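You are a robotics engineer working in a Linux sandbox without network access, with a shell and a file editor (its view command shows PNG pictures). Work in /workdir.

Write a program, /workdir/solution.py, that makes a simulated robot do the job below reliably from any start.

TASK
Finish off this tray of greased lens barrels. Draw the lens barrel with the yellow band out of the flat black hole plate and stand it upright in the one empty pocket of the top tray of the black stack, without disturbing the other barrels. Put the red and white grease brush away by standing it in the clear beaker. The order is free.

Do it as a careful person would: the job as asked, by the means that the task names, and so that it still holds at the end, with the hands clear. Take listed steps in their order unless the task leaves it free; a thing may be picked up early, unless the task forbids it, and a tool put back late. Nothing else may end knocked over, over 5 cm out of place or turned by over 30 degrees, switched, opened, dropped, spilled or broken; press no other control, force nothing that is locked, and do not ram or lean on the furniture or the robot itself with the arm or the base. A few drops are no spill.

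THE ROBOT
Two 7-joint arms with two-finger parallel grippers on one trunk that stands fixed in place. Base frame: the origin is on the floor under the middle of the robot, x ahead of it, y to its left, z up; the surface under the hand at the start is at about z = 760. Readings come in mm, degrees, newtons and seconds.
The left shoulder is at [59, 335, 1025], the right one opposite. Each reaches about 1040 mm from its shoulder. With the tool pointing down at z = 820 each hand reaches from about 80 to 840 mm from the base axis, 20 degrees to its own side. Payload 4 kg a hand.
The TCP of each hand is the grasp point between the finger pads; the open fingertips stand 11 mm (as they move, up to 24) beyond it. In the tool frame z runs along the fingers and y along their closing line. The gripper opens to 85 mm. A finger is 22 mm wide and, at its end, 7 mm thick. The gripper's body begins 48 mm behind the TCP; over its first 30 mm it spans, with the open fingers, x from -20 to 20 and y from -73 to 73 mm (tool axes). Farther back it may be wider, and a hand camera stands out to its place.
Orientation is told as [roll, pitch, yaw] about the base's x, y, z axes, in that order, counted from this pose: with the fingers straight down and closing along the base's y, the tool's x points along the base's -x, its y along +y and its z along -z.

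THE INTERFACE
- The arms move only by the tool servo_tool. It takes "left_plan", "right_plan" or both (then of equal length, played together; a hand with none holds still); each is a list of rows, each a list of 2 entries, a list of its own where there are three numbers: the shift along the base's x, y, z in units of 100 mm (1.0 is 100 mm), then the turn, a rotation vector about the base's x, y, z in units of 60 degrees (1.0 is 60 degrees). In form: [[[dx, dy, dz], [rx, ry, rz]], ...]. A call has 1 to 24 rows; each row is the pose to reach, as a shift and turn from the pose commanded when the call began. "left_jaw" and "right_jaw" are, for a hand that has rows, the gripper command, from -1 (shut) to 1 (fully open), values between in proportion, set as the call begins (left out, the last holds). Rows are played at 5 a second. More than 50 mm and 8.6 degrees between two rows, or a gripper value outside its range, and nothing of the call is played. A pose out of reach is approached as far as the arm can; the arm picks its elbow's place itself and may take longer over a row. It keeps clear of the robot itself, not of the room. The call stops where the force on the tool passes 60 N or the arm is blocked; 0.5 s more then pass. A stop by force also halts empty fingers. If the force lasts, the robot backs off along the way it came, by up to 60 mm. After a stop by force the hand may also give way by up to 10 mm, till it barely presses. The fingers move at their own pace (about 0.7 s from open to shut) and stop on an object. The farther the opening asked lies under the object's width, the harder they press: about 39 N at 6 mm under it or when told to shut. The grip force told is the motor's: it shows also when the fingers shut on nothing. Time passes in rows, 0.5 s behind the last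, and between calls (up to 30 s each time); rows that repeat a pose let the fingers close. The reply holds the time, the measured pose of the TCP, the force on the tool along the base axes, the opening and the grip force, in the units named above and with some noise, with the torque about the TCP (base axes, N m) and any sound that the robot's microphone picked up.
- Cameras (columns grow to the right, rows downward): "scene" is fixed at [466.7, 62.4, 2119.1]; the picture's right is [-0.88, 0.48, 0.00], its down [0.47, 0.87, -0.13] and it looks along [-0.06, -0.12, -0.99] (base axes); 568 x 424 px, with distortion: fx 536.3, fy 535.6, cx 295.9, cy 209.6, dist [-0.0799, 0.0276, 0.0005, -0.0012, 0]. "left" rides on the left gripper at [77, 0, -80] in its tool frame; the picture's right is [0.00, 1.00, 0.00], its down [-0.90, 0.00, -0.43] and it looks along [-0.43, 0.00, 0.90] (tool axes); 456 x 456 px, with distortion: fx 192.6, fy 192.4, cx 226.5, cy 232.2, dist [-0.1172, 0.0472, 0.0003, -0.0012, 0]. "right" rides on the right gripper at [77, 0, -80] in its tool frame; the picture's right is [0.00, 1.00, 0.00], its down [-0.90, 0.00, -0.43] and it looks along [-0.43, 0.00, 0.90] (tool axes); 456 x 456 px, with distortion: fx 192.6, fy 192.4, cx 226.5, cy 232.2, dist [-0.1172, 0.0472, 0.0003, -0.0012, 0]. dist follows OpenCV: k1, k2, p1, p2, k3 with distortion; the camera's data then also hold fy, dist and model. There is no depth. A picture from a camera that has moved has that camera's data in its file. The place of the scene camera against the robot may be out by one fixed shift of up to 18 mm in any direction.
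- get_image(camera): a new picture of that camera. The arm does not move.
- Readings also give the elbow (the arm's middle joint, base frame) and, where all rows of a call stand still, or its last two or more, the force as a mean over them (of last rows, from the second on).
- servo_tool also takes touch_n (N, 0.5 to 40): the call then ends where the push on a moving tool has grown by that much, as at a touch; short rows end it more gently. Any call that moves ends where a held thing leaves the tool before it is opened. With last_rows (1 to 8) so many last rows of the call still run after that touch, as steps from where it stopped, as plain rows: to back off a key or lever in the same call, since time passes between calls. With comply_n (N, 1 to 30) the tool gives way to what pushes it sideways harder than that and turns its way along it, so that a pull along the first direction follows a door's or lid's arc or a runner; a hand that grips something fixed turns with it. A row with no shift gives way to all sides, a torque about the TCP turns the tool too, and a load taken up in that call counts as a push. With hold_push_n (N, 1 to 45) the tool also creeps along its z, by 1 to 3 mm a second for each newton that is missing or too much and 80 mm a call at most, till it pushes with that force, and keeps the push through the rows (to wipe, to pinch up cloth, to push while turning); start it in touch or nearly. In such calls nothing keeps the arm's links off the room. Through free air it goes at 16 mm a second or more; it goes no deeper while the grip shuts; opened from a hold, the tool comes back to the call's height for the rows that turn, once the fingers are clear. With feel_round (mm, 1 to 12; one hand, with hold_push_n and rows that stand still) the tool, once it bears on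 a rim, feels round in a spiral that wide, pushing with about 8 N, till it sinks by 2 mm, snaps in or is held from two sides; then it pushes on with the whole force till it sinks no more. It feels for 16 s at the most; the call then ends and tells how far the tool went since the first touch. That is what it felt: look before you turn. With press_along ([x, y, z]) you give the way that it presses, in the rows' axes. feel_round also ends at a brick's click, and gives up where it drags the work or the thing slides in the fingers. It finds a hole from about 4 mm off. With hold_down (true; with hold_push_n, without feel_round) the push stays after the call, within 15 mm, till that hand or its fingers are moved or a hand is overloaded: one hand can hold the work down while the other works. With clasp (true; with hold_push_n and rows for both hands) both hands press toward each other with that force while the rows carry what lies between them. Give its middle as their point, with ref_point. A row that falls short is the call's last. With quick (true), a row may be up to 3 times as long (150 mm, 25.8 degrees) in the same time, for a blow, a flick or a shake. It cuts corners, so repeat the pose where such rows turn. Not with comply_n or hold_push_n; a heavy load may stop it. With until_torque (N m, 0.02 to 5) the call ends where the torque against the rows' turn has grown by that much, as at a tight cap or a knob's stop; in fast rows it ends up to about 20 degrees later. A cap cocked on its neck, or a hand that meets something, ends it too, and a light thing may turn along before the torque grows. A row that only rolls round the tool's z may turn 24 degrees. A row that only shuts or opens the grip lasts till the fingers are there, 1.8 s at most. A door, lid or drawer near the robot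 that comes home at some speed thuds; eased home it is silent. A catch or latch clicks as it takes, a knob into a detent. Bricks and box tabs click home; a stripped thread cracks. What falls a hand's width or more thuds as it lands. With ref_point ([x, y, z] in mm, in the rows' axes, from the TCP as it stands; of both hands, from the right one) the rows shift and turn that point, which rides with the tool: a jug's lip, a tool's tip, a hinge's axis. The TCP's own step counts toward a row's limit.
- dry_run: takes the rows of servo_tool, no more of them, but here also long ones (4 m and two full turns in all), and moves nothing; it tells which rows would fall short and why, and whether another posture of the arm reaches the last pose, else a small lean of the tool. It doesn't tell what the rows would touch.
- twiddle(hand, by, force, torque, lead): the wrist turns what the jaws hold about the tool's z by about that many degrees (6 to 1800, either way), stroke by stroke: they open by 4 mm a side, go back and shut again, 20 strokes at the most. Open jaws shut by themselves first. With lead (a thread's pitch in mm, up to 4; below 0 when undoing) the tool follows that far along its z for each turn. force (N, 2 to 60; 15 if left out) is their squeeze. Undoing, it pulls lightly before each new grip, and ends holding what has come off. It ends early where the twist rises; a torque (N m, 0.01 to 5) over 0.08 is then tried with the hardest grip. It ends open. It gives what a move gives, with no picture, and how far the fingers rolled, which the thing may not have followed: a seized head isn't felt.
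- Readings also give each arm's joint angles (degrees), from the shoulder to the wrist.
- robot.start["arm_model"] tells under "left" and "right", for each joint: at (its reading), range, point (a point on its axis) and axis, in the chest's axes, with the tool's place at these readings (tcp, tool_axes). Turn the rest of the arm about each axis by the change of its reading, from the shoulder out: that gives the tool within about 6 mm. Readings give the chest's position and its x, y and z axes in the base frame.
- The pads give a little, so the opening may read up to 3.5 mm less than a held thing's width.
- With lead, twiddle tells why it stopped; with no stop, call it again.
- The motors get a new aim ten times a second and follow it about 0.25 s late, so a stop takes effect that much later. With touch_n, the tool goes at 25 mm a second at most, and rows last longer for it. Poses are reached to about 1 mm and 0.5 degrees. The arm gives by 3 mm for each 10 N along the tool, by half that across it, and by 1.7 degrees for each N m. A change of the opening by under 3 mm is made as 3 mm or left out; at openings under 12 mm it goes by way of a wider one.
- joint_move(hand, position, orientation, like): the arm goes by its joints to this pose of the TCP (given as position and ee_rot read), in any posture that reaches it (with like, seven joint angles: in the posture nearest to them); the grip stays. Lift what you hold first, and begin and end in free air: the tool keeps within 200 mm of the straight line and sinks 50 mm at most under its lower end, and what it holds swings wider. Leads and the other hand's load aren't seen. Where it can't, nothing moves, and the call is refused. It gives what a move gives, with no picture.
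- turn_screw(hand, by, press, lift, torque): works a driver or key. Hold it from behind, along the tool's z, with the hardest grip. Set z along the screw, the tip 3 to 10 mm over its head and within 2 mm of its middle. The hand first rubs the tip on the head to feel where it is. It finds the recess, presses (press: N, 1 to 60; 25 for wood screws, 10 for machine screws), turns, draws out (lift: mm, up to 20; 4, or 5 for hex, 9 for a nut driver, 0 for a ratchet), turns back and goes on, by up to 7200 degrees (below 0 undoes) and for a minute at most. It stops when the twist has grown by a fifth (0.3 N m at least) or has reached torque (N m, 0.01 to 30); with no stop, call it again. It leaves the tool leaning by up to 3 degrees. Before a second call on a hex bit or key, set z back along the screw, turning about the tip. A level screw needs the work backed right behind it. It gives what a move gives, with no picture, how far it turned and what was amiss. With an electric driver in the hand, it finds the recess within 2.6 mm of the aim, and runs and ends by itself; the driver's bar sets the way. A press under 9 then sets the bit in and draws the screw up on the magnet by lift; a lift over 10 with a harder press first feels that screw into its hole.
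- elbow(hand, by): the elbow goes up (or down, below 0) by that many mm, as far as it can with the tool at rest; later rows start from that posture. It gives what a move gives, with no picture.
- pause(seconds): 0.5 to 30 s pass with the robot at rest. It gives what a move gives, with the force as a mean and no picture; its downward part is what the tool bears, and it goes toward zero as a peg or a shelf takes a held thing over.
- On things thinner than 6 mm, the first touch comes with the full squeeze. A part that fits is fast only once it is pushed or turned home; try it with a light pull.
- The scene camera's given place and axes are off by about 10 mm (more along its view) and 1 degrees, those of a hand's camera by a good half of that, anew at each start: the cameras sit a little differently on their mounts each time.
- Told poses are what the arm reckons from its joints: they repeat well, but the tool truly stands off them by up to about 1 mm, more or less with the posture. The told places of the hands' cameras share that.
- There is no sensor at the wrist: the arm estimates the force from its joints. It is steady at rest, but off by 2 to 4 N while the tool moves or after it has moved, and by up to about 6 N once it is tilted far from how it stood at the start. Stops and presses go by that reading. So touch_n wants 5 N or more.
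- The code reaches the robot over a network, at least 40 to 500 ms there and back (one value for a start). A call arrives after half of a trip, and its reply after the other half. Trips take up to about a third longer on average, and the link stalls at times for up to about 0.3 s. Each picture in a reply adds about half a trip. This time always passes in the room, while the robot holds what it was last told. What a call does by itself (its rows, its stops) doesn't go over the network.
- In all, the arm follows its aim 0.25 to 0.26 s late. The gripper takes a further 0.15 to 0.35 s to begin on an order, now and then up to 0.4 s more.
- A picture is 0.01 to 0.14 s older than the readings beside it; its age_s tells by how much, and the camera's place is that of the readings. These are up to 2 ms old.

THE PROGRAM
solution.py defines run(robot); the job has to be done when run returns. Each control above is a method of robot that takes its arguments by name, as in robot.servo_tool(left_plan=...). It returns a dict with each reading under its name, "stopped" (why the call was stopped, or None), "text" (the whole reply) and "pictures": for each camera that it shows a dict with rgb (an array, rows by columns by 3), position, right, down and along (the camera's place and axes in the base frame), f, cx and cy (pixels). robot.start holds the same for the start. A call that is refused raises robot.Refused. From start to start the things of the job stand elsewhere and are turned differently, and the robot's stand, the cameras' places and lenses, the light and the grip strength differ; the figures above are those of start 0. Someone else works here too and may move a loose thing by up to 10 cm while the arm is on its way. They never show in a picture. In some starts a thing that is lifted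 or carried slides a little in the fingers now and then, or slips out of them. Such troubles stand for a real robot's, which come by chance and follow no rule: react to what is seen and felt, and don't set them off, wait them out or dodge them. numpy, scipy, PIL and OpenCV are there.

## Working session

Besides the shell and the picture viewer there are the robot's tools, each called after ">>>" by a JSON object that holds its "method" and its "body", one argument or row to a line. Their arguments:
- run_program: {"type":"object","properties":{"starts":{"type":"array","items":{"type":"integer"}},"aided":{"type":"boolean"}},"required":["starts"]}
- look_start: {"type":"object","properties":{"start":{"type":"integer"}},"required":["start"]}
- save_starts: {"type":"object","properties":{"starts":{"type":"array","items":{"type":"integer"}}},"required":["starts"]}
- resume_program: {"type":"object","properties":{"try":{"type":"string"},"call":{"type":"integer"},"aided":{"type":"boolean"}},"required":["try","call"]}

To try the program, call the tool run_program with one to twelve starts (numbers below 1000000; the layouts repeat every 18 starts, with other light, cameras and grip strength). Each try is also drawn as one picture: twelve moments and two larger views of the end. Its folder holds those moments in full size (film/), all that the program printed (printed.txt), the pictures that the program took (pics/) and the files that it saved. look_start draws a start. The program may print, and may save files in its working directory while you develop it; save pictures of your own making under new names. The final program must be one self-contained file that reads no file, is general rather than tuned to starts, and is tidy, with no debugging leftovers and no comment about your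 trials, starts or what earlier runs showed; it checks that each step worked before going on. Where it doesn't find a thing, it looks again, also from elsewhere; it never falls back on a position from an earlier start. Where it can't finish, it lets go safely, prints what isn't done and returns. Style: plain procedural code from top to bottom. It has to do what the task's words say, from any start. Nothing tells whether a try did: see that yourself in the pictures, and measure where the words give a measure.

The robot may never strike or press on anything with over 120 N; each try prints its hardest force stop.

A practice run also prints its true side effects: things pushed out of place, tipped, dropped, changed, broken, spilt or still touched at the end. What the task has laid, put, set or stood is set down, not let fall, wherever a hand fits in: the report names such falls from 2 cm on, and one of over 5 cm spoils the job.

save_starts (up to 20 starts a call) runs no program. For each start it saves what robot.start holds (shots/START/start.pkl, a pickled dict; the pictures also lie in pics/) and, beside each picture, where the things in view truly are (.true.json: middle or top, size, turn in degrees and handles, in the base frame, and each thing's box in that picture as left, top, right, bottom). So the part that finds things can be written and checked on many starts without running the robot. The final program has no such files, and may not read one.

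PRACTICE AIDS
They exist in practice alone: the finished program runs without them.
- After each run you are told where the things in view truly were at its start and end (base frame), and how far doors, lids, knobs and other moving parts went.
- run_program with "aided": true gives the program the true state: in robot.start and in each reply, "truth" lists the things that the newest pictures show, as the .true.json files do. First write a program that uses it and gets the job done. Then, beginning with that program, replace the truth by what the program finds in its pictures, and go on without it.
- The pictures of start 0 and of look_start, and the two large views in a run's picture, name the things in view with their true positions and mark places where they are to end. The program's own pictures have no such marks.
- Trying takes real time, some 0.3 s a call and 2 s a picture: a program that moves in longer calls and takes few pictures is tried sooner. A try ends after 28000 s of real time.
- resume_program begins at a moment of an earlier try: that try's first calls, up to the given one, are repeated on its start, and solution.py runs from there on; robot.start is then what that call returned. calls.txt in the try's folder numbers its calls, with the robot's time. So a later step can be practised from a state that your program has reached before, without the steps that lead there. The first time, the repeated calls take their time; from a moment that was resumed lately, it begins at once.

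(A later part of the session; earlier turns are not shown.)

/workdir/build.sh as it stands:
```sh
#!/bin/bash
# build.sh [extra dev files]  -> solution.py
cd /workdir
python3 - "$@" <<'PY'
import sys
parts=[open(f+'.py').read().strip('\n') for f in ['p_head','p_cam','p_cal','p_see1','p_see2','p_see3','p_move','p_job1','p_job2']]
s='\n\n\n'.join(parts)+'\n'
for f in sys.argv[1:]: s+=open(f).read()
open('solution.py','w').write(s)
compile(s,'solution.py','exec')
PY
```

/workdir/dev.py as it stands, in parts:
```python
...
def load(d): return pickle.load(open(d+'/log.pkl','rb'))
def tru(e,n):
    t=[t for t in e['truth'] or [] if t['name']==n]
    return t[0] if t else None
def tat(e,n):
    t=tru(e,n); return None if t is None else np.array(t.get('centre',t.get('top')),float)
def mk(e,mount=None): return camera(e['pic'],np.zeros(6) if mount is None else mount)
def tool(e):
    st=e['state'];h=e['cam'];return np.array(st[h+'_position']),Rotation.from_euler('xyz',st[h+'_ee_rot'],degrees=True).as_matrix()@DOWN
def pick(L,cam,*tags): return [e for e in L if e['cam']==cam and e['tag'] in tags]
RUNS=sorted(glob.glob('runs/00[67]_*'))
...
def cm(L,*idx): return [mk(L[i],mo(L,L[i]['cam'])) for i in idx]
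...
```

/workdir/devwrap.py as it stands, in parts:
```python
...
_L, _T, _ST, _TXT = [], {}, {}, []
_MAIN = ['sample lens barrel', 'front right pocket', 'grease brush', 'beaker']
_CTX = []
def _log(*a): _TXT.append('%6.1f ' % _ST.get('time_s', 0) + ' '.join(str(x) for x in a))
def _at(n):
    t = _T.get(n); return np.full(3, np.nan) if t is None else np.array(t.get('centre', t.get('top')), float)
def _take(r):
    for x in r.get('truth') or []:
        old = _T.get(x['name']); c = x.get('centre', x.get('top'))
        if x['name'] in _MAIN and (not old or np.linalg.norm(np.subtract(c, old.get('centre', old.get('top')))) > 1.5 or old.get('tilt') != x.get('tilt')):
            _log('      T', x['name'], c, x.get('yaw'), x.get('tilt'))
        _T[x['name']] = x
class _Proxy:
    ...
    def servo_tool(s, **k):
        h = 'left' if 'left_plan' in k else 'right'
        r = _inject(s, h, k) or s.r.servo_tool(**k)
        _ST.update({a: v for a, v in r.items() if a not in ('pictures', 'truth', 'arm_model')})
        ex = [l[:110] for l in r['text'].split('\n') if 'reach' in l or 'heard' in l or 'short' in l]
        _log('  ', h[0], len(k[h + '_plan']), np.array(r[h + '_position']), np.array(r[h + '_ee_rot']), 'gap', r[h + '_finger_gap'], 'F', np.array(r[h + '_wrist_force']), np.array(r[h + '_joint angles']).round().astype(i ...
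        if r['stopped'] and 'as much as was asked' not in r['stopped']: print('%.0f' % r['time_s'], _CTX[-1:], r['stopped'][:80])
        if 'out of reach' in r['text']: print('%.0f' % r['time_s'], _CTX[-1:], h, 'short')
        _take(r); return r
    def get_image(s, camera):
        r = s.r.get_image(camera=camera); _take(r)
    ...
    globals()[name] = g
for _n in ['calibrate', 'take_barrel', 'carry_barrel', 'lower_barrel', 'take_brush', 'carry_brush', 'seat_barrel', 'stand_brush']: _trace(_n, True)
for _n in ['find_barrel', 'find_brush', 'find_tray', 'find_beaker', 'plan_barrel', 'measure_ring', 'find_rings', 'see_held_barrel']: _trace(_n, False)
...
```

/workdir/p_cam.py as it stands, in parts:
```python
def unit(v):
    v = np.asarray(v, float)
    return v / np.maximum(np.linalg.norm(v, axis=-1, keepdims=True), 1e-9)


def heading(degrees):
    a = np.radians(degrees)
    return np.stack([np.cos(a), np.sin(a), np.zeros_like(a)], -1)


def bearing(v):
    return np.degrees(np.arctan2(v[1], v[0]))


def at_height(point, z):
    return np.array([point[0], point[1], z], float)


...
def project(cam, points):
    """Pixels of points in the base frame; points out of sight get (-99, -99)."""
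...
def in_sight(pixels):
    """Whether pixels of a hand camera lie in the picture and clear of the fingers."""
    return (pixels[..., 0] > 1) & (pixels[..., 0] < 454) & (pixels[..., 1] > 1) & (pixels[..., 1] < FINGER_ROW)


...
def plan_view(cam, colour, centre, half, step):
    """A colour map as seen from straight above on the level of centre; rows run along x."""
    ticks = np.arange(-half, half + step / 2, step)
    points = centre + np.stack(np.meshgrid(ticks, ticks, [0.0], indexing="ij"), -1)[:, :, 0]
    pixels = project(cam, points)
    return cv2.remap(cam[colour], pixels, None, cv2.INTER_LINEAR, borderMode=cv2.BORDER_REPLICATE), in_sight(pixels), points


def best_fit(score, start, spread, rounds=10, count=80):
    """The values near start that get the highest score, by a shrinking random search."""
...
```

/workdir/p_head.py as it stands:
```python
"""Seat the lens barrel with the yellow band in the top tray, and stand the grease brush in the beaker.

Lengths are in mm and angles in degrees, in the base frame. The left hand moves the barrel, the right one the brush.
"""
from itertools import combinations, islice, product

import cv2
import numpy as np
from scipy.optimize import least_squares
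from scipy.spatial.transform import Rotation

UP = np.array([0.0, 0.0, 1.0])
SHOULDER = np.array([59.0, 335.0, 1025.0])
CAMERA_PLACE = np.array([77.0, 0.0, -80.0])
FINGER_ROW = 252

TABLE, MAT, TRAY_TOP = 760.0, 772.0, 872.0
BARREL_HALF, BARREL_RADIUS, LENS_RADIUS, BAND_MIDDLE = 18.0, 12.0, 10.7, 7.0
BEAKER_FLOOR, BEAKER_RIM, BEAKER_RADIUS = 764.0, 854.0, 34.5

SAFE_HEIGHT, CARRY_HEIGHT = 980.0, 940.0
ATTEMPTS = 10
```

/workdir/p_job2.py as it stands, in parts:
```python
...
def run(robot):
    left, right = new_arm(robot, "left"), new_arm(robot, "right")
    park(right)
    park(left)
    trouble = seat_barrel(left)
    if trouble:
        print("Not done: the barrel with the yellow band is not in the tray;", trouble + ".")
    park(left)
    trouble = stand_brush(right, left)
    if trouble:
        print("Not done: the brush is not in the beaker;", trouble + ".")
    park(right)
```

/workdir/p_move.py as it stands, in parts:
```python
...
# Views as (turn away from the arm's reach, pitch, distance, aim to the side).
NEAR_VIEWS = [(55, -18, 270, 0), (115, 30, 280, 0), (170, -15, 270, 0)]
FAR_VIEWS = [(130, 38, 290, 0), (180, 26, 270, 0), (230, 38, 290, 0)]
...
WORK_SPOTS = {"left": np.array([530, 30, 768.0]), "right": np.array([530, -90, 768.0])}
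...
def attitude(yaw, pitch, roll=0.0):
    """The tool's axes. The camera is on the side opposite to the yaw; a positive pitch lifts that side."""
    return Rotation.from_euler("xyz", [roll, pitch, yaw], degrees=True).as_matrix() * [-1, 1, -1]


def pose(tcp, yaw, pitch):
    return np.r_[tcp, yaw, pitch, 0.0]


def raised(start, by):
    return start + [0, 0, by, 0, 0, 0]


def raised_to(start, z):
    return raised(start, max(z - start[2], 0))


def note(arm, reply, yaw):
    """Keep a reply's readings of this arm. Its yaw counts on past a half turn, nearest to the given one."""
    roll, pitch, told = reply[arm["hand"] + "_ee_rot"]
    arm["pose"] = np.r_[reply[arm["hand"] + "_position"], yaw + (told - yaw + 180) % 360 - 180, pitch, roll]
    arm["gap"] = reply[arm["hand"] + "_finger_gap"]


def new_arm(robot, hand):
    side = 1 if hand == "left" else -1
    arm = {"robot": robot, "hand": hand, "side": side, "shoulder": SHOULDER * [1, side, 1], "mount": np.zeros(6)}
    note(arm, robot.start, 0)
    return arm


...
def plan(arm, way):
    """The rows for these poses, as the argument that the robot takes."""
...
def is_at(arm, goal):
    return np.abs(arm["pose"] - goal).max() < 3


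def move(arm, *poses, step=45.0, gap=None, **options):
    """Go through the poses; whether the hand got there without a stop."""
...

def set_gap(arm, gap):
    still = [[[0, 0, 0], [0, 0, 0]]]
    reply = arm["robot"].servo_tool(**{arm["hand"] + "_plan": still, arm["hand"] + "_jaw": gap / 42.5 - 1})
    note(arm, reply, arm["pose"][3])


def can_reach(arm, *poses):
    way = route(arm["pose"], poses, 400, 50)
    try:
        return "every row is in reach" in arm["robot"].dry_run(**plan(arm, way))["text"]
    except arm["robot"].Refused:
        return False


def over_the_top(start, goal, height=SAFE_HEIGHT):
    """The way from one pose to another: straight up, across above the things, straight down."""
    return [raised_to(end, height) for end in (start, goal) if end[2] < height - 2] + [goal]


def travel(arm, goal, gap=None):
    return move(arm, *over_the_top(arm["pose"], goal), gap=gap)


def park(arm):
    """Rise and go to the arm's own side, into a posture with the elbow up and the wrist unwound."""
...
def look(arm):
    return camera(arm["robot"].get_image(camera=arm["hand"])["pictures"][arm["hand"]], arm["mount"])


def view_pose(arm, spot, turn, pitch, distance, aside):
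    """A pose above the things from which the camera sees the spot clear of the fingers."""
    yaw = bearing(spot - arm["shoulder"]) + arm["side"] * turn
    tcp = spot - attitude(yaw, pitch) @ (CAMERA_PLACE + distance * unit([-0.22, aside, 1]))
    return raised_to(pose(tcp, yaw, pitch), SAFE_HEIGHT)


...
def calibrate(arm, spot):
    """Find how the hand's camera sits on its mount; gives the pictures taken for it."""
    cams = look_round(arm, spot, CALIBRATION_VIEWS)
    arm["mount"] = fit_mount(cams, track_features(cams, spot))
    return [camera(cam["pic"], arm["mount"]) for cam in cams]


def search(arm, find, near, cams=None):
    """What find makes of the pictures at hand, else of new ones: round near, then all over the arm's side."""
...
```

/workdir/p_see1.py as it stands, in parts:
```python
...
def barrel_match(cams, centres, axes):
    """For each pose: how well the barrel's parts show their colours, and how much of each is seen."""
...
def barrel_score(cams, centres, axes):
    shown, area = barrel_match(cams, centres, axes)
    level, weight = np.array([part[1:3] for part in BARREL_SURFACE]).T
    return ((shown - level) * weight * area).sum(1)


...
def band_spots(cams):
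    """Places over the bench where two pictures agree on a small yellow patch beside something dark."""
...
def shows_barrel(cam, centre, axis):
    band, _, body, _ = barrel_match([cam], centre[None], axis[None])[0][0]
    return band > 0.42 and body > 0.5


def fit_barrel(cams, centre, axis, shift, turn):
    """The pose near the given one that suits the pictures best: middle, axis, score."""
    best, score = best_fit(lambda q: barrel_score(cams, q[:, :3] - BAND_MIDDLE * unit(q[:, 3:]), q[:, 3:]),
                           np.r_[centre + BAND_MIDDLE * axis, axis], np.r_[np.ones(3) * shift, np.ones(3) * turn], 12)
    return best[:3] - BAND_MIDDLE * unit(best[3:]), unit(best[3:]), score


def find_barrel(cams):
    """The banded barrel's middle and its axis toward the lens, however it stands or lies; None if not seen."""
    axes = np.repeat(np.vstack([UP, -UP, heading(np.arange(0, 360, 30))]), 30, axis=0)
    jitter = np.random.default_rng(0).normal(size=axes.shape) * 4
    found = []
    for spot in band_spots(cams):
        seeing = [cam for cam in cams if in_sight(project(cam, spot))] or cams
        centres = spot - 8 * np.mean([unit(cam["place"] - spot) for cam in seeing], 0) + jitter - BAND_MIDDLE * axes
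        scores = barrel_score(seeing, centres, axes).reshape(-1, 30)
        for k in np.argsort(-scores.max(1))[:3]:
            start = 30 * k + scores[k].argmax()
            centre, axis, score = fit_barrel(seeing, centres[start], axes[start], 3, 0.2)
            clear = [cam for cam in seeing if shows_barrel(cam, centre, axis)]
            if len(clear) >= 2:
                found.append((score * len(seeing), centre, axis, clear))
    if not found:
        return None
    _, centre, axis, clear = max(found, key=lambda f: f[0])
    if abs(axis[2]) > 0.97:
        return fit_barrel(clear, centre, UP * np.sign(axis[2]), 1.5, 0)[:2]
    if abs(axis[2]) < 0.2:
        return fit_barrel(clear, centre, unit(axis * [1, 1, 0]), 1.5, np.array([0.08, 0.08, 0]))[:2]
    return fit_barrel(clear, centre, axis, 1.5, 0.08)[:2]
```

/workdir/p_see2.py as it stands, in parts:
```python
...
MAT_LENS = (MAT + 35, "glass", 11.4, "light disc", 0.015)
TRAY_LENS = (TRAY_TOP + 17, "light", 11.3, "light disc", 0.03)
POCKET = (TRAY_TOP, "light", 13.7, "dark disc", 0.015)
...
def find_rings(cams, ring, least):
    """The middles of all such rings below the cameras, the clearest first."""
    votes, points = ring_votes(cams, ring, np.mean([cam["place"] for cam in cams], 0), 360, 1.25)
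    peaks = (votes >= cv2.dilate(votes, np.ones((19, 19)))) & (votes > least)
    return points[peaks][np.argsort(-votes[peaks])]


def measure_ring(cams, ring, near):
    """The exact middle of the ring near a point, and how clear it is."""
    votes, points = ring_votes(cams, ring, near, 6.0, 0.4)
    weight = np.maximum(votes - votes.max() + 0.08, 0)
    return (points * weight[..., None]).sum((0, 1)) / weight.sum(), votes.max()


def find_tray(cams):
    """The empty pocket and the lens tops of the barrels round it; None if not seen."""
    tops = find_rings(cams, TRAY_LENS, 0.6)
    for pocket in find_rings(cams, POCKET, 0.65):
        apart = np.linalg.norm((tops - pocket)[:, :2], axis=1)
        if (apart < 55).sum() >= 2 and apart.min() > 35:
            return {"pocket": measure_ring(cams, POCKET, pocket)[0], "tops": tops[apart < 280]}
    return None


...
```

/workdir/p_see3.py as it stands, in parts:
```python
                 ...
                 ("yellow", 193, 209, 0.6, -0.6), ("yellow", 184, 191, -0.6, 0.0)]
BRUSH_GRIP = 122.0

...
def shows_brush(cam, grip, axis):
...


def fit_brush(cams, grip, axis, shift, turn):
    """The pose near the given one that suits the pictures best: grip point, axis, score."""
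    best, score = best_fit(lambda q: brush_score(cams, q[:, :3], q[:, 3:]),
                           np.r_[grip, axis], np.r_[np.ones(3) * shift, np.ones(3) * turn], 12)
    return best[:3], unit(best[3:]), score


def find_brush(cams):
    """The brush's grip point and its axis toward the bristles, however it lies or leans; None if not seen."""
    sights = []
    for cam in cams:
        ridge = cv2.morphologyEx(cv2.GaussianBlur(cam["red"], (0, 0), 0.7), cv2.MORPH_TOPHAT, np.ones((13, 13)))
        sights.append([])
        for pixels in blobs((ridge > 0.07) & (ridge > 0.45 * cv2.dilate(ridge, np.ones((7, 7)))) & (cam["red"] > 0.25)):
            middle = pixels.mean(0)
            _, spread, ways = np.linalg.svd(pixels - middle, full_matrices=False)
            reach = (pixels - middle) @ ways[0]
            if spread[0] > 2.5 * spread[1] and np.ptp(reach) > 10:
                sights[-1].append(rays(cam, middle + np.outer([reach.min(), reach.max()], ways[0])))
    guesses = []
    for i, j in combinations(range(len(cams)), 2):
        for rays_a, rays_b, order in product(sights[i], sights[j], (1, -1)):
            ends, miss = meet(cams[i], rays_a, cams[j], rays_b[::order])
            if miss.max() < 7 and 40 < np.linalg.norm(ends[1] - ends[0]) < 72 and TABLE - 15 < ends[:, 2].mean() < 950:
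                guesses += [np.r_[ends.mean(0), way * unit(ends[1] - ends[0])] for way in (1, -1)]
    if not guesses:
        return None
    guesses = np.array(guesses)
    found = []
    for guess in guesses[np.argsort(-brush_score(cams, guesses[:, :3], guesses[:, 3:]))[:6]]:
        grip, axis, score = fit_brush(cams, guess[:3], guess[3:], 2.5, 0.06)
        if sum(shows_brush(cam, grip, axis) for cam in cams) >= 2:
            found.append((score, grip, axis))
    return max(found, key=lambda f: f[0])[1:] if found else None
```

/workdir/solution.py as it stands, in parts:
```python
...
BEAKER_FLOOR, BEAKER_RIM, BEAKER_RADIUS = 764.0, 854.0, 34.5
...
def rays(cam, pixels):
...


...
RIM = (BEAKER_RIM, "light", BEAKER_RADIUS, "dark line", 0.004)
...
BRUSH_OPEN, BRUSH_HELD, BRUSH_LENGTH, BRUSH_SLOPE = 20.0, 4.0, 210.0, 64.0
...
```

```bash
cd /workdir && python3 - <<'E'
s=open('p_see1.py').read()
s=s.replace('''    band, _, body, _ = barrel_match([cam], centre[None], axis[None])[0][0]
    return band > 0.42 and body > 0.5
''','''    band, collar, body, _ = barrel_match([cam], centre[None], axis[None])[0][0]
    return band > 0.42 and min(collar, body) > 0.25 and centre[2] > TABLE + 7
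''')
open('p_see1.py','w').write(s)
E
cat > t_x.py <<'E'
exec(open('dev.py').read())
import re
src=open('p_see1.py').read()
def cands(cams):
    axes = np.repeat(np.vstack([UP, -UP, heading(np.arange(0, 360, 30))]), 30, axis=0)
    jitter = np.random.default_rng(0).normal(size=axes.shape) * 4
    out=[]
    for spot in band_spots(cams):
        seeing = [cam for cam in cams if in_sight(project(cam, spot))] or cams
        centres = spot - 8 * np.mean([unit(cam["place"] - spot) for cam in seeing], 0) + jitter - BAND_MIDDLE * axes
        scores = barrel_score(seeing, centres, axes).reshape(-1, 30)
        for k in np.argsort(-scores.max(1))[:3]:
            start = 30 * k + scores[k].argmax()
            centre, axis, score = fit_barrel(seeing, centres[start], axes[start], 3, 0.2)
            clear = [cam for cam in seeing if shows_barrel(cam, centre, axis)]
            if len(clear)>=1: out.append((len(clear),len(seeing),round(score,2),centre,axis))
    return out
for d in sorted(glob.glob('runs/01[01]*')):
    L=load(d); ii=[i for i,e in enumerate(L) if e['cam']=='left' and e['tag']=='seat_barrel']
    for idx in [list(range(8))]+[ii[k:k+3] for k in range(0,len(ii),3)]:
        cams=cm(L,*idx); p=[tat(e,'sample lens barrel') for e in L[:idx[-1]+1] if tru(e,'sample lens barrel')][-1]
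        if d.endswith('t12') and idx[0]>=16: p=np.array([573,125,790.])
        C=cands(cams); T=[c for c in C if np.linalg.norm(c[3]-p)<25]; F=[c for c in C if np.linalg.norm(c[3]-p)>=25]
        f=lambda c:f'{c[0]}/{c[1]} {c[2]} {c[3].round().tolist()} {np.degrees(np.arccos(c[4][2])):.0f}'
        print(d[5:],idx[0],'T',f(max(T,key=lambda c:c[2])) if T else None,'F',[f(c) for c in sorted(F,key=lambda c:-c[0])[:2]])
E
python3 t_x.py
```

```text
010_start1 0 T 5/8 0.8 [485.0, 41.0, 789.0] 12 F []
010_start1 8 T None F []
010_start1 14 T 2/3 0.89 [488.0, 163.0, 869.0] 11 F ['1/3 -0.01 [479.0, 174.0, 845.0] 110']
011_start12 0 T 5/8 0.78 [533.0, 43.0, 789.0] 7 F []
011_start12 8 T None F []
011_start12 11 T None F []
011_start12 16 T None F []
011_start12 19 T 2/3 0.58 [572.0, 127.0, 790.0] 3 F []
011_start12 22 T None F []
011_start12 25 T None F []
011_start12 28 T None F []
011_start12 31 T 1/1 0.94 [580.0, 138.0, 782.0] 4 F []
011_start12 34 T None F []
011_start2 0 T 5/8 0.74 [484.0, -57.0, 789.0] 6 F []
011_start2 8 T None F []
011_start2 14 T 2/3 0.93 [488.0, 64.0, 870.0] 10 F ['2/3 0.05 [480.0, 76.0, 849.0] 118']
011_start201 0 T 5/8 0.8 [485.0, 42.0, 789.0] 11 F []
011_start201 8 T 2/3 0.5 [483.0, 35.0, 778.0] 8 F []
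011_start201 14 T 2/3 0.92 [488.0, 163.0, 870.0] 9 F []
011_start908 0 T 5/8 0.72 [485.0, 41.0, 789.0] 13 F []
011_start908 8 T None F []
011_start908 14 T 2/3 0.66 [482.0, 44.0, 791.0] 22 F []
011_start908 20 T 2/3 0.64 [482.0, 44.0, 789.0] 22 F []
011_start908 26 T 2/3 0.61 [482.0, 43.0, 786.0] 11 F []
011_start908 32 T 2/3 0.78 [488.0, 163.0, 869.0] 10 F ['1/3 -0.01 [495.0, 161.0, 846.0] 102']
```

```bash
cd /workdir && cat > t_x.py <<'E'
exec(open('dev.py').read())
np.set_printoptions(precision=2)
for d in RUNS:
    L=load(d); e=pick(L,'left','abovepocket')
    if not e: continue
    e=e[0]; c=mk(e,M[d,'left']); pk=[tat(x,'front right pocket') for x in L if tru(x,'front right pocket')][0]
    s=d[5:].ljust(14)+str(tool(e)[0].round())+' gap %.0f'%e['state']['left_finger_gap']
    for FINGER_ROW in (252,240):
        q,v=measure_ring([c],POCKET,pk+[1,1,0]); s+=f' | {(q-pk)[:2]} {v:.2f}'
    FINGER_ROW=252
    c=[mk(x,M[d,'left']) for x in pick(L,'left','heldpocket')]
    q,v=measure_ring(c[:1],POCKET,pk+[1,1,0]); s+=f' | {(q-pk)[:2]} {v:.2f}'
    print(s)
E
python3 t_x.py
```

```text
006_start12   [538. 166. 923.] gap 24 | [-1.9  -0.06] 0.68 | [-2.65 -0.54] 0.51 | [-0.87  0.52] 0.94
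006_start14   [438. 218. 923.] gap 24 | [-0.78 -0.41] 0.54 | [-2.21 -0.68] 0.50 | [-0.18 -0.51] 0.94
006_start15   [488. 167. 924.] gap 24 | [-2.01  0.34] 0.66 | [-2.07 -0.19] 0.40 | [-0.53  1.02] 0.93
006_start2    [488.  67. 924.] gap 24 | [-2.32 -1.01] 0.53 | [-3.03 -2.07] 0.24 | [-0.73 -0.63] 0.94
006_start5    [588. 217. 924.] gap 24 | [-2.52 -0.75] 0.49 | [-3.37 -0.61] 0.24 | [-0.86 -0.49] 0.94
006_start7    [538. 218. 922.] gap 24 | [-1.82 -0.15] 0.63 | [-2.52 -1.17] 0.39 | [-0.5   0.39] 0.94
007_start100  [488. 168. 924.] gap 24 | [-1.61 -1.47] 0.61 | [-2.24 -2.08] 0.40 | [-0.08 -0.32] 0.94
007_start1009 [489. 166. 924.] gap 24 | [-1.27 -0.78] 0.58 | [-2.12 -2.27] 0.30 | [ 0.13 -0.37] 0.94
007_start201  [488. 168. 923.] gap 24 | [-1.19 -0.76] 0.71 | [-2.16 -1.39] 0.45 | [-0.17 -0.23] 0.94
007_start302  [438. 217. 923.] gap 24 | [-1.55 -0.58] 0.67 | [-2.36 -0.68] 0.51 | [-0.48 -0.43] 0.93
007_start403  [539. 218. 922.] gap 24 | [-1.81 -1.18] 0.50 | [-3.19 -0.97] 0.21 | [-0.29 -0.68] 0.94
007_start504  [437. 167. 924.] gap 24 | [-1.45 -1.71] 0.37 | [1. 1.] 0.00 | [ 0.25 -0.39] 0.94
007_start605  [539. 218. 923.] gap 24 | [-2.43  0.17] 0.61 | [-2.82 -0.8 ] 0.36 | [-0.89  0.4 ] 0.94
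007_start706  [537. 166. 924.] gap 24 | [-1.39 -1.03] 0.68 | [-2.35 -1.73] 0.45 | [-0.11 -0.67] 0.94
007_start807  [490. 166. 923.] gap 24 | [-2.    0.05] 0.67 | [-2.38 -0.7 ] 0.47 | [-0.3   0.36] 0.94
```

```bash
cd /workdir && mkdir -p old && cp p_*.py old/ && python3 - <<'E'
import re
def sub(f,a,b):
    s=open(f).read(); assert a in s,(f,a); open(f,'w').write(s.replace(a,b))
sub('p_see1.py','''    if abs(axis[2]) > 0.97:
        return fit_barrel(clear, centre, UP * np.sign(axis[2]), 1.5, 0)[:2]
''','''    if is_standing(axis):
        return fit_barrel(clear, centre, UP * np.sign(axis[2]), 1.5, 0)[0], axis
''')
sub('p_see1.py','''def find_barrel(cams):''','''def is_standing(axis):
    return abs(axis[2]) > 0.82


def find_barrel(cams):''')
sub('p_see2.py','''    tops = find_rings(cams, TRAY_LENS, 0.6)
    for pocket in find_rings(cams, POCKET, 0.65):
        apart = np.linalg.norm((tops - pocket)[:, :2], axis=1)
        if (apart < 55).sum() >= 2 and apart.min() > 35:''','''    tops = find_rings(cams, TRAY_LENS, 0.5)
    for pocket in find_rings(cams, POCKET, 0.68):
        apart = np.linalg.norm((tops - pocket)[:, :2], axis=1)
        if (apart < 100).sum() >= 4 and apart.min() > 35:''')
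sub('p_move.py','NEAR_VIEWS = [(55, -18, 270, 0), (115, 30, 280, 0), (170, -15, 270, 0)]','NEAR_VIEWS = [(55, -18, 270, 0), (100, -18, 270, 0), (130, 30, 280, 0), (165, -15, 270, 0)]')
sub('p_move.py','''    arm["gap"] = reply[arm["hand"] + "_finger_gap"]
''','''    arm["gap"] = reply[arm["hand"] + "_finger_gap"]
    arm["holds"] = arm["gap"] > 4 and reply[arm["hand"] + "_grasp_force"] > 5
''')
sub('p_move.py','''def set_gap(arm, gap):
    still = [[[0, 0, 0], [0, 0, 0]]]
    reply = arm["robot"].servo_tool(**{arm["hand"] + "_plan": still, arm["hand"] + "_jaw": gap / 42.5 - 1})
    note(arm, reply, arm["pose"][3])
''','''def stay(arm, **options):
    """A call whose row stands still."""
    reply = arm["robot"].servo_tool(**plan(arm, [arm["pose"]]), **options)
    note(arm, reply, arm["pose"][3])


def set_gap(arm, gap):
    stay(arm, **{arm["hand"] + "_jaw": gap / 42.5 - 1})
''')
E
cat > p_job1.py <<'E'
# ---------------------------------------------------------------- Room for the hand

MAP_CELLS, MAP_CELL = 1200, 2.0

# The hand as boxes in the tool frame: x from, x to, half width, z from, z to.
HAND_BOXES = [(-11, 11, 29, -14, 24), (-20, 20, 45, -28, -14), (-20, 20, 58, -42, -28), (-20, 20, 70, -100, -42),
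              (-42, 42, 42, -240, -100), (-58, -30, 25, -125, -85), (20, 98, 16, -120, -80)]
HAND_POINTS = np.array([point for x0, x1, half, z0, z1 in HAND_BOXES for point in product(
    *[np.linspace(a, b, int((b - a) / 12) + 2) for a, b in [(x0, x1), (-half, half), (z0, z1)]])])


def map_cells(points):
    return np.clip(np.round(points[..., :2] / MAP_CELL) + MAP_CELLS // 2, 0, MAP_CELLS - 1).astype(np.int32)


def height_map(tops, radius, tray=None):
    """How high things stand, seen from above and with a margin: round ones with these tops, and the stack."""
    heights = np.zeros((MAP_CELLS, MAP_CELLS), np.float32)
    if tray:
        middle, size, angle = cv2.minAreaRect(map_cells(np.vstack([tray["tops"], tray["pocket"]])))
        corners = cv2.boxPoints((middle, np.add(size, 2 * STACK_BORDER / MAP_CELL), angle))
        cv2.fillConvexPoly(heights, corners.round().astype(np.int32), TRAY_TOP - 3)
        tops = np.vstack([tops, tray["tops"]])
    for top in sorted(tops, key=lambda top: top[2]):
        cv2.circle(heights, map_cells(top).tolist(), int((radius + 4) / MAP_CELL), top[2] + 4, -1)
    return heights.T


def is_clear(heights, hand):
    points = hand[:3] + HAND_POINTS @ attitude(*hand[3:]).T
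    return (points[:, 2] > heights[tuple(map_cells(points).T)]).all()


def bare_spots(cams, near):
    """Places on the mat with nothing close by; roomy and near ones first."""
    plans = [plan_view(cam, "red", at_height(near, MAT), 320, 4.0) for cam in cams]
    bare = np.any([(flat > 0.2) & seen for flat, seen, _ in plans], 0)
    room = 4.0 * cv2.distanceTransform(np.pad(bare, 1).astype(np.uint8), cv2.DIST_L2, 5)[1:-1:4, 1:-1:4]
    spots = plans[0][2][::4, ::4][room > 36]
    return spots[np.argsort(np.linalg.norm(spots - near, axis=1) - 8 * room[room > 36])]


def hand_for(place, held, yaw, pitch):
    """The hand's pose that brings a point of the tool frame to this place."""
    return pose(place - attitude(yaw, pitch) @ held, yaw, pitch)


# ---------------------------------------------------------------- The barrel

BARREL_OPEN, BARREL_FREE = 42.0, 34.0


def barrel_axis(upright):
    """The held barrel's axis in the tool frame, given the pitch at which it would stand upright."""
    return np.stack([np.sin(np.radians(upright)), 0 * upright, -np.cos(np.radians(upright))], -1)


def barrel_in_fingers(upright, past):
    """Where the barrel's middle belongs in the tool frame: 20 mm of its far end free, the pads this far past its axis."""
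    sin, cos = np.sin(np.radians(upright)), np.cos(np.radians(upright))
    way, sin, cos = -np.sign(sin * cos), abs(sin), abs(cos)
    return (np.array([way * sin, 0, cos]) * (11 * sin + 24 * cos + 2)
            + np.array([-way * cos, 0, sin]) * (11 * cos + 24 * sin - past))


def barrel_grips(centre, seen_axis, heights):
    """The free grips, each with where it can bring the barrel; the most useful first.

    A barrel that has fallen over is turned upright in steps by way of the mat. Lean is how it is set down there
    (0 upright, 90 lying, 180 on its lens); None stands for the pocket. The fingers close along a standing
    barrel's tilt, which squares it.
    """
    standing = is_standing(seen_axis)
    axis = UP * np.sign(seen_axis[2]) if standing else seen_axis
    yaws = np.arange(15, 300, 15) if standing else (bearing(axis) + np.array([30, 210])) % 360 - 30
    grips = []
    for yaw, pitch, past in product(yaws, [0, *range(-45, 66, 10)], (10.5, 5.0)):
        x, _, z = axis @ attitude(yaw, pitch)
        upright = np.degrees(np.arctan2(x, -z))
        held = barrel_in_fingers(upright, past)
        take = hand_for(centre, held, yaw, pitch)
        if not is_clear(heights, take):
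            continue
        tilt_left = max(abs(seen_axis @ heading(yaw)) - 0.22, 0) * standing
        for rank, lean in [(0, None), (1, 0), (2, 90), (2, -90), (3, 180)]:
            last = (upright - (lean or 0) + 180) % 360 - 180
            if abs(last) < 36 or (lean is not None and -46 < last < 66):
                effort = abs(yaw - 45) / 10 + ((pitch - 10 * (rank > 0)) ** 2 + (last - 10 * (rank > 0)) ** 2) / 40
                grips.append({"cost": 1000 * rank + 400 * tilt_left - 6 * past + effort, "take": take, "axis": axis,
                              "held": held, "upright": upright, "lean": lean, "pitch": last})
    return sorted(grips, key=lambda grip: grip["cost"])


def plan_setting(arm, grip, places, heights, way_in):
    """The grip with the first place and yaw at which the hand has room and reach; None if there is none."""
    yaws = sorted(range(30, 151, 15), key=lambda yaw: abs(yaw - (grip["take"][3] if grip["lean"] is None else 90)))
    pitches = [grip["pitch"]] + {None: [], 0: [0]}.get(grip["lean"], [-35, 55])
    free = ((place, yaw) for place, yaw in product(places, yaws)
            if all(is_clear(heights, hand_for(place, grip["held"], yaw, pitch)) for pitch in pitches))
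    for place, yaw in islice(free, 8):
        goal = hand_for(place, grip["held"], yaw, grip["pitch"])
        if can_reach(arm, *way_in, *over_the_top(way_in[-1], goal, CARRY_HEIGHT)):
            return dict(grip, place=place, yaw=yaw)
    return None


def plan_barrel(arm, centre, axis, pocket, spots, heights):
    """The best grip for which both the taking and the setting down work out; None if there is none."""
    for grip in barrel_grips(centre, axis, heights)[:80]:
        way_in = over_the_top(arm["pose"], grip["take"])
        if can_reach(arm, *way_in):
            lean = grip["lean"]
            places = [pocket] if lean is None else spots + UP * (BARREL_RADIUS if abs(lean) == 90 else BARREL_HALF)
            planned = plan_setting(arm, grip, places, heights, way_in)
            if planned:
                return planned
    return None


def take_barrel(arm, centre, grip):
    """Look at the barrel from close by and close the fingers on it; whether it is held."""
    if not travel(arm, raised(grip["take"], 38), gap=BARREL_OPEN):
        return False
    cam = look(arm)
    seen = fit_barrel([cam], centre, grip["axis"], np.array([2, 2, 0]), 0)[0]
    if not shows_barrel(cam, seen, grip["axis"]) or np.linalg.norm(seen - centre) > 6:
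        return False
    take = hand_for(seen, grip["held"], *grip["take"][3:5])
    move(arm, raised(take, 30), take, step=4, touch_n=8)
    if np.abs(arm["pose"] - take).max() > 5:
        return False
    set_gap(arm, 0)
    return arm["holds"] and 2 * BARREL_RADIUS - 6 < arm["gap"] < 2 * BARREL_RADIUS + 3


def see_held_barrel(arm, cam, grip):
    """The middle of the barrel's collar in the tool frame and its upright pitch, as four numbers."""
    tcp, axes = arm["pose"][:3], attitude(*arm["pose"][3:])

    def score(tries):
        ways = barrel_axis(tries[:, 3]) @ axes.T
        return barrel_score([cam], tcp + tries[:, :3] @ axes.T - 12 * ways, ways)

    return best_fit(score, np.r_[grip["held"] + 12 * barrel_axis(grip["upright"]), grip["upright"]], [2, 1, 2, 5], 12)[0]


def after_slide(grip, slid):
    """The grip once the barrel has slid in the fingers by this much; changes within the noise don't count."""
    slid = slid * (np.abs(slid) > [2, np.inf, 2, 6])
    upright = grip["upright"] + slid[3]
    held = grip["held"] + slid[:3] + 12 * (barrel_axis(grip["upright"]) - barrel_axis(upright))
    return dict(grip, held=held, upright=upright, pitch=min(grip["pitch"] + slid[3], 66))


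def lower_barrel(arm, grip):
    """Bring the barrel down by touch, feeling for the way in if it lands on the pocket's rim; whether it is down."""
    goal = hand_for(grip["place"], grip["held"], grip["yaw"], grip["pitch"])
    above = raised(goal, min(max(arm["pose"][2] - goal[2], 26), 46))
    if np.abs(arm["pose"] - above).max() > 10:
        move(arm, *over_the_top(arm["pose"], above, CARRY_HEIGHT))
    if arm["holds"]:
        move(arm, raised(above, -4), raised(goal, -2.5), step=4, touch_n=6)
    for _ in range(3):
        if arm["holds"] and grip["lean"] is None and 6 < arm["pose"][2] - goal[2] < 24:
            stay(arm, hold_push_n=7, feel_round=6, press_along=[0, 0, -1])
    return arm["holds"] and arm["pose"][2] - goal[2] < 6


def carry_barrel(arm, grip, spots, heights):
    """Take the held barrel to its place, or if it won't go in there, stand it on the mat; whether it got to its place."""
    before = see_held_barrel(arm, look(arm), grip)
    hover = raised_to(hand_for(grip["place"], grip["held"], grip["yaw"], grip["pitch"]), CARRY_HEIGHT)
    move(arm, *over_the_top(arm["pose"], hover, CARRY_HEIGHT))
    if not arm["holds"]:
        return False
    cam = look(arm)
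    grip = after_slide(grip, see_held_barrel(arm, cam, grip) - before)
    if (grip["lean"] is not None or measure_ring([cam], POCKET, grip["place"])[1] > 0.4) and lower_barrel(arm, grip):
        return True
    if arm["holds"] and grip["lean"] is None:
        aside = plan_setting(arm, dict(grip, lean=0), spots + UP * BARREL_HALF, heights, [arm["pose"]])
        if aside:
            lower_barrel(arm, aside)
    return False


def seat_barrel(arm):
    """Get the banded barrel into the empty pocket; gives what went wrong, or None."""
    near, tray = WORK_SPOTS["left"], None
    cams = calibrate(arm, near)
    others, tops = find_rings(cams, MAT_LENS, 0.52), find_rings(cams, TRAY_LENS, 0.5)
    tray_spot = np.median(tops, 0) if len(tops) else near
    for attempts_left in range(ATTEMPTS, -1, -1):
        barrel, cams = search(arm, find_barrel, near, cams)
        if barrel is None:
            return "it was not found"
        centre, axis = barrel
        if tray and axis[2] > 0.9 and np.linalg.norm(centre - tray["pocket"]) < 7:
            return None
        if not attempts_left:
            return "every attempt failed"
        tray = search(arm, find_tray, tray_spot)[0]
        if tray is None:
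            return "the empty pocket was not found"
        tray_spot = tray["tops"].mean(0)
        others = np.vstack([others, find_rings(cams, MAT_LENS, 0.52)])
        others = others[np.linalg.norm((others - centre)[:, :2], axis=1) > 18]
        spots, heights = bare_spots(cams, centre), height_map(others, BARREL_RADIUS, tray)
        grip = plan_barrel(arm, centre, axis, tray["pocket"], spots, heights)
        if grip is None:
            return "the hand has no room to take it"
        near, cams = centre, None
        if take_barrel(arm, centre, grip):
            near = grip["place"] if carry_barrel(arm, grip, spots, heights) else at_height(arm["pose"], MAT)
        let_go(arm, BARREL_FREE)
E
sed -i 's/^BEAKER_FLOOR, BEAKER_RIM/STACK_BORDER = 36.0\nBEAKER_FLOOR, BEAKER_RIM/' p_head.py
```

```text
(no output)
```

```bash
cd /workdir && python3 - <<'E'
def sub(f,a,b):
    s=open(f).read(); assert a in s,(f,a); open(f,'w').write(s.replace(a,b))
sub('p_job1.py','''    return arm["holds"] and arm["pose"][2] - goal[2] < 6
''','''    if not arm["holds"] or arm["pose"][2] - goal[2] > 6:
        return False
    set_gap(arm, BARREL_FREE)
    return True
''')
sub('p_job1.py','''"""Bring the barrel down by touch, feeling for the way in if it lands on the pocket's rim; whether it is down."""''','''"""Set the barrel down by touch, feeling for the way in if it lands on the pocket's rim; whether that worked."""''')
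sub('p_job1.py','''        if tray and axis[2] > 0.9 and np.linalg.norm(centre - tray["pocket"]) < 7:
            return None
''','''        from_pocket = np.linalg.norm((centre - tray["pocket"])[:2]) if tray else np.inf
        if from_pocket < 7 and axis[2] > 0.9 and centre[2] < TRAY_TOP + 4:
            return None
''')
sub('p_job1.py','''        tray = search(arm, find_tray, tray_spot)[0]
        if tray is None:
            return "the empty pocket was not found"
        tray_spot = tray["tops"].mean(0)
''','''        if from_pocket > 40:
            tray = search(arm, find_tray, tray_spot)[0]
        if tray is None:
            return "the empty pocket was not found"
        tray_spot = tray["tops"].mean(0)
''')
sub('p_move.py','''def can_reach(arm''','''def let_go(arm, gap):
    """Open the fingers, after lowering whatever they still hold until it rests on something."""
    if arm["holds"]:
        move(arm, raised(arm["pose"], TABLE - arm["pose"][2]), step=4, touch_n=6)
    if arm["holds"] or arm["gap"] < gap - 3:
        set_gap(arm, gap)


def can_reach(arm''')
E
cat > p_job2.py <<'E'
# ---------------------------------------------------------------- The brush

BRUSH_OPEN, BRUSH_FREE, BRUSH_SLOPE = 20.0, 40.0, 64.0
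WATCH_VIEW = (155, 50, 330, 0)

# Ways to hold the brush, the plainest first. End: the tip that it will stand on (1 the handle's, -1 the bristles').
# Along: how far from that tip it is held. Facing: the camera is toward its other end (1) or toward that tip (-1).
# Tilt: how far the fingers point to the camera's side, which gives more reach.
BRUSH_STYLES = [{"end": end, "along": along, "facing": facing, "tilt": tilt}
                for along, facing, tilt in [(122, 1, 0), (145, 1, 0), (122, 1, 15), (175, 1, 0), (175, -1, 22), (175, -1, 40)]
                for end in (1, -1)]
BRUSH_STYLES.sort(key=lambda style: (style["facing"] < 0, style["end"] < 0))


def brush_foot(brush, end):
    """That tip of the brush, and the way from it to the other one."""
    middle, axis = brush
    return middle + axis * (BRUSH_LENGTH * (end < 0) - RED_MIDDLE), axis * end


def stands_in(beaker, brush):
    foot, way = brush_foot(brush, 1 if brush[1][2] > 0 else -1)
    return way[2] > 0.7 and foot[2] < BEAKER_FLOOR + 15 and np.linalg.norm((foot - beaker)[:2]) < BEAKER_RADIUS + 3


def in_tool_frame(arm, brush):
    axes = attitude(*arm["pose"][3:])
    return (brush[0] - arm["pose"][:3]) @ axes, brush[1] @ axes


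def brush_hand(brush, style, depth):
    """The hand's pose across the brush, with the brush this far ahead of the grasp point."""
    foot, way = brush_foot(brush, style["end"])
    ahead = style["facing"] * way
    yaw, pitch = (bearing(ahead) + 140) % 360 - 320, np.degrees(np.arcsin(ahead[2])) + style["tilt"]
    return hand_for(foot + style["along"] * way, np.array([0, 0, depth]), yaw, pitch)


def free_styles(arm, brush, beaker):
    """The ways to hold the brush that are in reach and keep the hand clear of the beaker."""
    heights = height_map([beaker], BEAKER_RADIUS + 2)
    for style in BRUSH_STYLES:
        way_in = [brush_hand(brush, style, depth) for depth in (150, 105, 60, 18)]
        if all(is_clear(heights, hand) for hand in way_in) and can_reach(arm, *over_the_top(arm["pose"], way_in[0]), way_in[-1]):
            yield style


def take_brush(arm, brush, style):
    """Look at the brush from close by and close the fingers on it; where it is in the tool frame, or None."""
    for depth in (150, 60):
        hand = brush_hand(brush, style, depth)
        if not (travel(arm, hand, gap=BRUSH_OPEN) if depth > 100 else move(arm, hand)):
            return None
        cam = look(arm)
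        if in_sight(project(cam, brush[0])):
            seen = fit_brush([cam], *brush, np.array([2, 2, 0]), np.array([0.02, 0.02, 0]))[:2]
            if not shows_brush(cam, *seen) or np.linalg.norm(seen[0] - brush[0]) > 8:
                return None
            brush = seen
    deepest = brush_hand(brush, style, 14)
    move(arm, brush_hand(brush, style, 52), deepest, step=3, touch_n=6)
    if np.linalg.norm((arm["pose"] - deepest)[:3]) > 12 + style["tilt"] / 6:
        return None
    move(arm, raised(arm["pose"], 0.6))
    set_gap(arm, 0)
    return in_tool_frame(arm, brush) if arm["holds"] and arm["gap"] < 13 else None


def brush_on_foot(arm, place, held, style):
    """The hand's pose that has the brush's foot at this place and its other end leaning away from the arm."""
    foot, way = brush_foot(held, style["end"])
    facing = style["facing"]
    rise = np.degrees(np.arctan2(-way[2], facing * way[0]))
    pitch = np.clip(facing * (BRUSH_SLOPE - rise), -50, 80)
    return hand_for(place, foot, bearing(place - arm["shoulder"]) - 90 - 80 * facing, pitch)


def lower_brush(arm, held, style, beaker):
    """Set the brush's foot on the near side of the beaker's floor by touch, and let go; whether that worked."""
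    seat = brush_on_foot(arm, at_height(beaker, BEAKER_FLOOR) - 20 * heading(bearing(beaker - arm["shoulder"])), held, style)
    if move(arm, brush_on_foot(arm, beaker + 10 * UP, held, style), raised(seat, 12), step=25):
        move(arm, raised(seat, -6), step=3, touch_n=5)
    if not arm["holds"] or arm["pose"][2] > seat[2] + 10:
        return False
    set_gap(arm, BRUSH_FREE)
    move(arm, hand_for(arm["pose"][:3], np.array([0, 0, 80]), *arm["pose"][3:5]))
    return True


def carry_brush(arm, held, style, beaker, watcher, watch):
    """Stand the held brush in the beaker while the other hand's camera watches, or else take it back to where it lay.

    Gives the place to look for it next.
    """
    start = arm["pose"]
    hover = brush_on_foot(arm, beaker + 22 * UP, held, style)
    if move(arm, *over_the_top(start, hover, hover[2])) and arm["holds"]:
        if not is_at(watcher, watch["pose"]):
            travel(watcher, watch["pose"])
        cams = [look(watcher), look(arm)]
        tcp, axes = arm["pose"][:3], attitude(*arm["pose"][3:])
        seen = fit_brush(cams, tcp + axes @ held[0], axes @ held[1], 2, 0.05)[:2]
        if shows_brush(cams[0], *seen):
            held = in_tool_frame(arm, seen)
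        beaker, clearness = measure_ring(cams[:1], RIM, beaker)
        if clearness > 0.6 * watch["clearness"] and lower_brush(arm, held, style, beaker):
            return beaker + 30 * UP
    if arm["holds"]:
        park(watcher)
        move(arm, *over_the_top(arm["pose"], raised(start, 15), hover[2]))
    return at_height(arm["pose"], TABLE)


def stand_brush(arm, watcher):
    """Get the brush into the beaker; gives what went wrong, or None."""
    near, misses = WORK_SPOTS["right"], 0
    beaker = at_height(near + [250, -100, 0], BEAKER_RIM)
    cams = calibrate(arm, near)
    for attempts_left in range(ATTEMPTS, -1, -1):
        brush, cams = search(arm, find_brush, near, cams)
        if brush is None:
            return "it was not found"
        beaker = search(arm, find_beaker, beaker, cams if abs(brush[1][2]) > 0.7 else None)[0]
        if beaker is None:
            return "the beaker was not found"
        if stands_in(beaker, brush):
            return None
        if not attempts_left:
            return "every attempt failed"
        park(arm)
        styles = list(islice(free_styles(arm, brush, beaker), misses // 2 + 1))
        if not styles:
            return "it lies where the hand can't take it"
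        watch = {"pose": view_pose(watcher, beaker, *WATCH_VIEW)}
        travel(watcher, watch["pose"])
        beaker, watch["clearness"] = measure_ring([look(watcher)], RIM, beaker)
        if np.linalg.norm((brush[0] - watch["pose"][:3])[:2]) < 230:
            park(watcher)
        held = take_brush(arm, brush, styles[-1])
        if held is None:
            near, misses = brush[0], misses + 1
        else:
            near = carry_brush(arm, held, styles[-1], beaker, watcher, watch)
        let_go(arm, BRUSH_OPEN)
        park(watcher)
        park(arm)
        cams = None


# ---------------------------------------------------------------- The job

def run(robot):
    left, right = new_arm(robot, "left"), new_arm(robot, "right")
    park(right)
    park(left)
    for task, arms, undone in [(seat_barrel, [left], "the barrel with the yellow band is not in the tray"),
                               (stand_brush, [right, left], "the brush is not in the beaker")]:
        try:
            trouble = task(*arms)
        except robot.Refused as refusal:
            trouble = f"the robot refused a call ({refusal})"
            let_go(arms[0], BARREL_FREE)
        if trouble:
            print(f"Not done: {undone}; {trouble}.")
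        for arm in arms:
            park(arm)
E
sed -i 's/^BRUSH_GRIP = 122.0/BRUSH_LENGTH, RED_MIDDLE = 210.0, 122.0/; s/BRUSH_GRIP/RED_MIDDLE/g' p_see3.py
python3 - <<'E'
import re
s=open('/workdir/p_see3.py').read()
s=s.replace('grip point, axis, score','middle of the red part, axis, score').replace("The brush's grip point and","The middle of the brush's red part and")
s=s.replace('middle = pixels.mean(0)','mean = pixels.mean(0)').replace('pixels - middle','pixels - mean').replace('rays(cam, middle +','rays(cam, mean +')
s=re.sub(r'\bgrips\b','middles',s); s=re.sub(r'\bgrip\b','middle',s)
open('/workdir/p_see3.py','w').write(s)
s=open('/workdir/devwrap.py').read()
s=s.replace("'take_brush', 'carry_brush',","'take_brush', 'carry_brush', 'lower_brush', 'let_go',")
s=s.replace("'gap', r[h + '_finger_gap'],","'gap', r[h + '_finger_gap'], r[h + '_grasp_force'],")
s=s.replace("        _take(r); return r\n    def get_image","        if 'feel_round' in k: _log('   FEEL', [l for l in r['text'].split('\\n') if 'felt' in l or 'touch' in l or 'sank' in l]); print('%.0f feel' % r['time_s'], r[h + '_position'])\n        _take(r); return r\n    def get_image")
open('/workdir/devwrap.py','w').write(s)
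E
./build.sh devwrap.py && python3 -m pyflakes solution.py 2>&1 | head
```

```text
python3.13: No module named pyflakes
```

```bash
cd /workdir && cat > inj.py <<'E'

# ---- dev: emulated mishaps
import os as _os
_RNG = np.random.default_rng(int.from_bytes(_os.urandom(4), 'little'))
_N = {'b': 0, 'r': 0}
if ONLY == 'barrel': stand_brush = lambda *a: None
if ONLY == 'brush': seat_barrel = lambda *a: None
if OFFSET:
    _ft = find_tray
    def find_tray(cams):
        t = _ft(cams)
        if t and not _N.get('off'):
            off = _RNG.uniform(*OFFSET) * heading(_RNG.uniform(0, 360)); t['pocket'] = t['pocket'] + off; print('offset', off[:2]); _N['off'] = 1
        return t
def _inject(s, h, k):
    ctx = _CTX[-1] if _CTX else ''
    key = 'b' if h == 'left' else 'r'
    if ctx != {'b': 'carry_barrel', 'r': 'carry_brush'}[key] or _ST[h + '_grasp_force'] < 5 or _ST[h + '_finger_gap'] < 4: return None
    rows = k[h + '_plan']
    if _N[key] >= DROPS[key] or len(rows) < 4 or _RNG.random() > DROP_P: return None
    _N[key] += 1
    n = len(rows) - 1
    i = int(np.clip(_RNG.uniform(*DROP_AT) * n, 1, n - 1))
    A = np.array(rows)
    s.r.servo_tool(**{h + '_plan': A[:i].tolist()})
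    R0 = Rotation.from_rotvec(A[i - 1, 1] * 60, degrees=True)
    rest = [[(r[0] - A[i - 1, 0]).tolist(), ((Rotation.from_rotvec(r[1] * 60, degrees=True) * R0.inv()).as_rotvec(degrees=True) / 60).tolist()] for r in A[i:i + 3]]
    if key == 'b' and DROP_TILT:
        t = _RNG.uniform(0, DROP_TILT) * heading(_RNG.uniform(0, 360)); m = int(np.linalg.norm(t) / 8) + 1
        s.r.servo_tool(**{h + '_plan': [[[0, 0, 0], (t * (j + 1) / m / 60).tolist()] for j in range(m)]})
        rest = [[r[0], [0, 0, 0]] for r in rest]
    r = s.r.servo_tool(**{h + '_plan': rest, h + '_jaw': (_ST[h + '_finger_gap'] + 10) / 42.5 - 1})
    r = s.r.servo_tool(**{h + '_plan': [[[0, 0, 0], [0, 0, 0]]], h + '_jaw': -1}); _take(r)
    name = 'sample lens barrel' if key == 'b' else 'grease brush'
    _log('   DROP', i, n)
    print('%.0f drop at' % r['time_s'], np.array(r[h + '_position']).round(), '->', _at(name), _T[name].get('yaw'), _T[name].get('tilt'))
    r['stopped'] = 'emulated: the held thing left the tool'
    return r
_pb = plan_barrel
def plan_barrel(arm, centre, axis, *a):
    g = _pb(arm, centre, axis, *a); n = 'sample lens barrel'
    print('%.0f' % _ST['time_s'], 'true', _at(n), _T[n].get('tilt'), 'err', (centre - _at(n)).round(), 'tilt %.0f' % np.degrees(np.arccos(axis[2])), g and (g['take'][3:5].round().tolist(), g['lean'], round(g['pitch']), g['place'].round().tolist(), g['yaw']))
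    return g
_tkb = take_brush
def take_brush(arm, brush, style):
    n = 'grease brush'; v = _tkb(arm, brush, style)
    print('%.0f' % _ST['time_s'], 'brush', brush[0].round(), '%.0f %.0f' % (bearing(brush[1]), np.degrees(np.arcsin(brush[1][2]))), list(style.values()), v and v[0].round())
    return v
E
cat > mk.sh <<'E'
#!/bin/bash
# mk.sh "python config"  -> dev solution with emulated mishaps
cd /workdir
echo "
ONLY=None; OFFSET=None; DROPS={'b':0,'r':0}; DROP_P=1.0; DROP_AT=(0,1); DROP_TILT=0
$1" > cfg.py
./build.sh devwrap.py cfg.py inj.py
E
chmod +x mk.sh; ./mk.sh "ONLY='barrel'; OFFSET=(3,5.5)"
```

```text
(no output)
```

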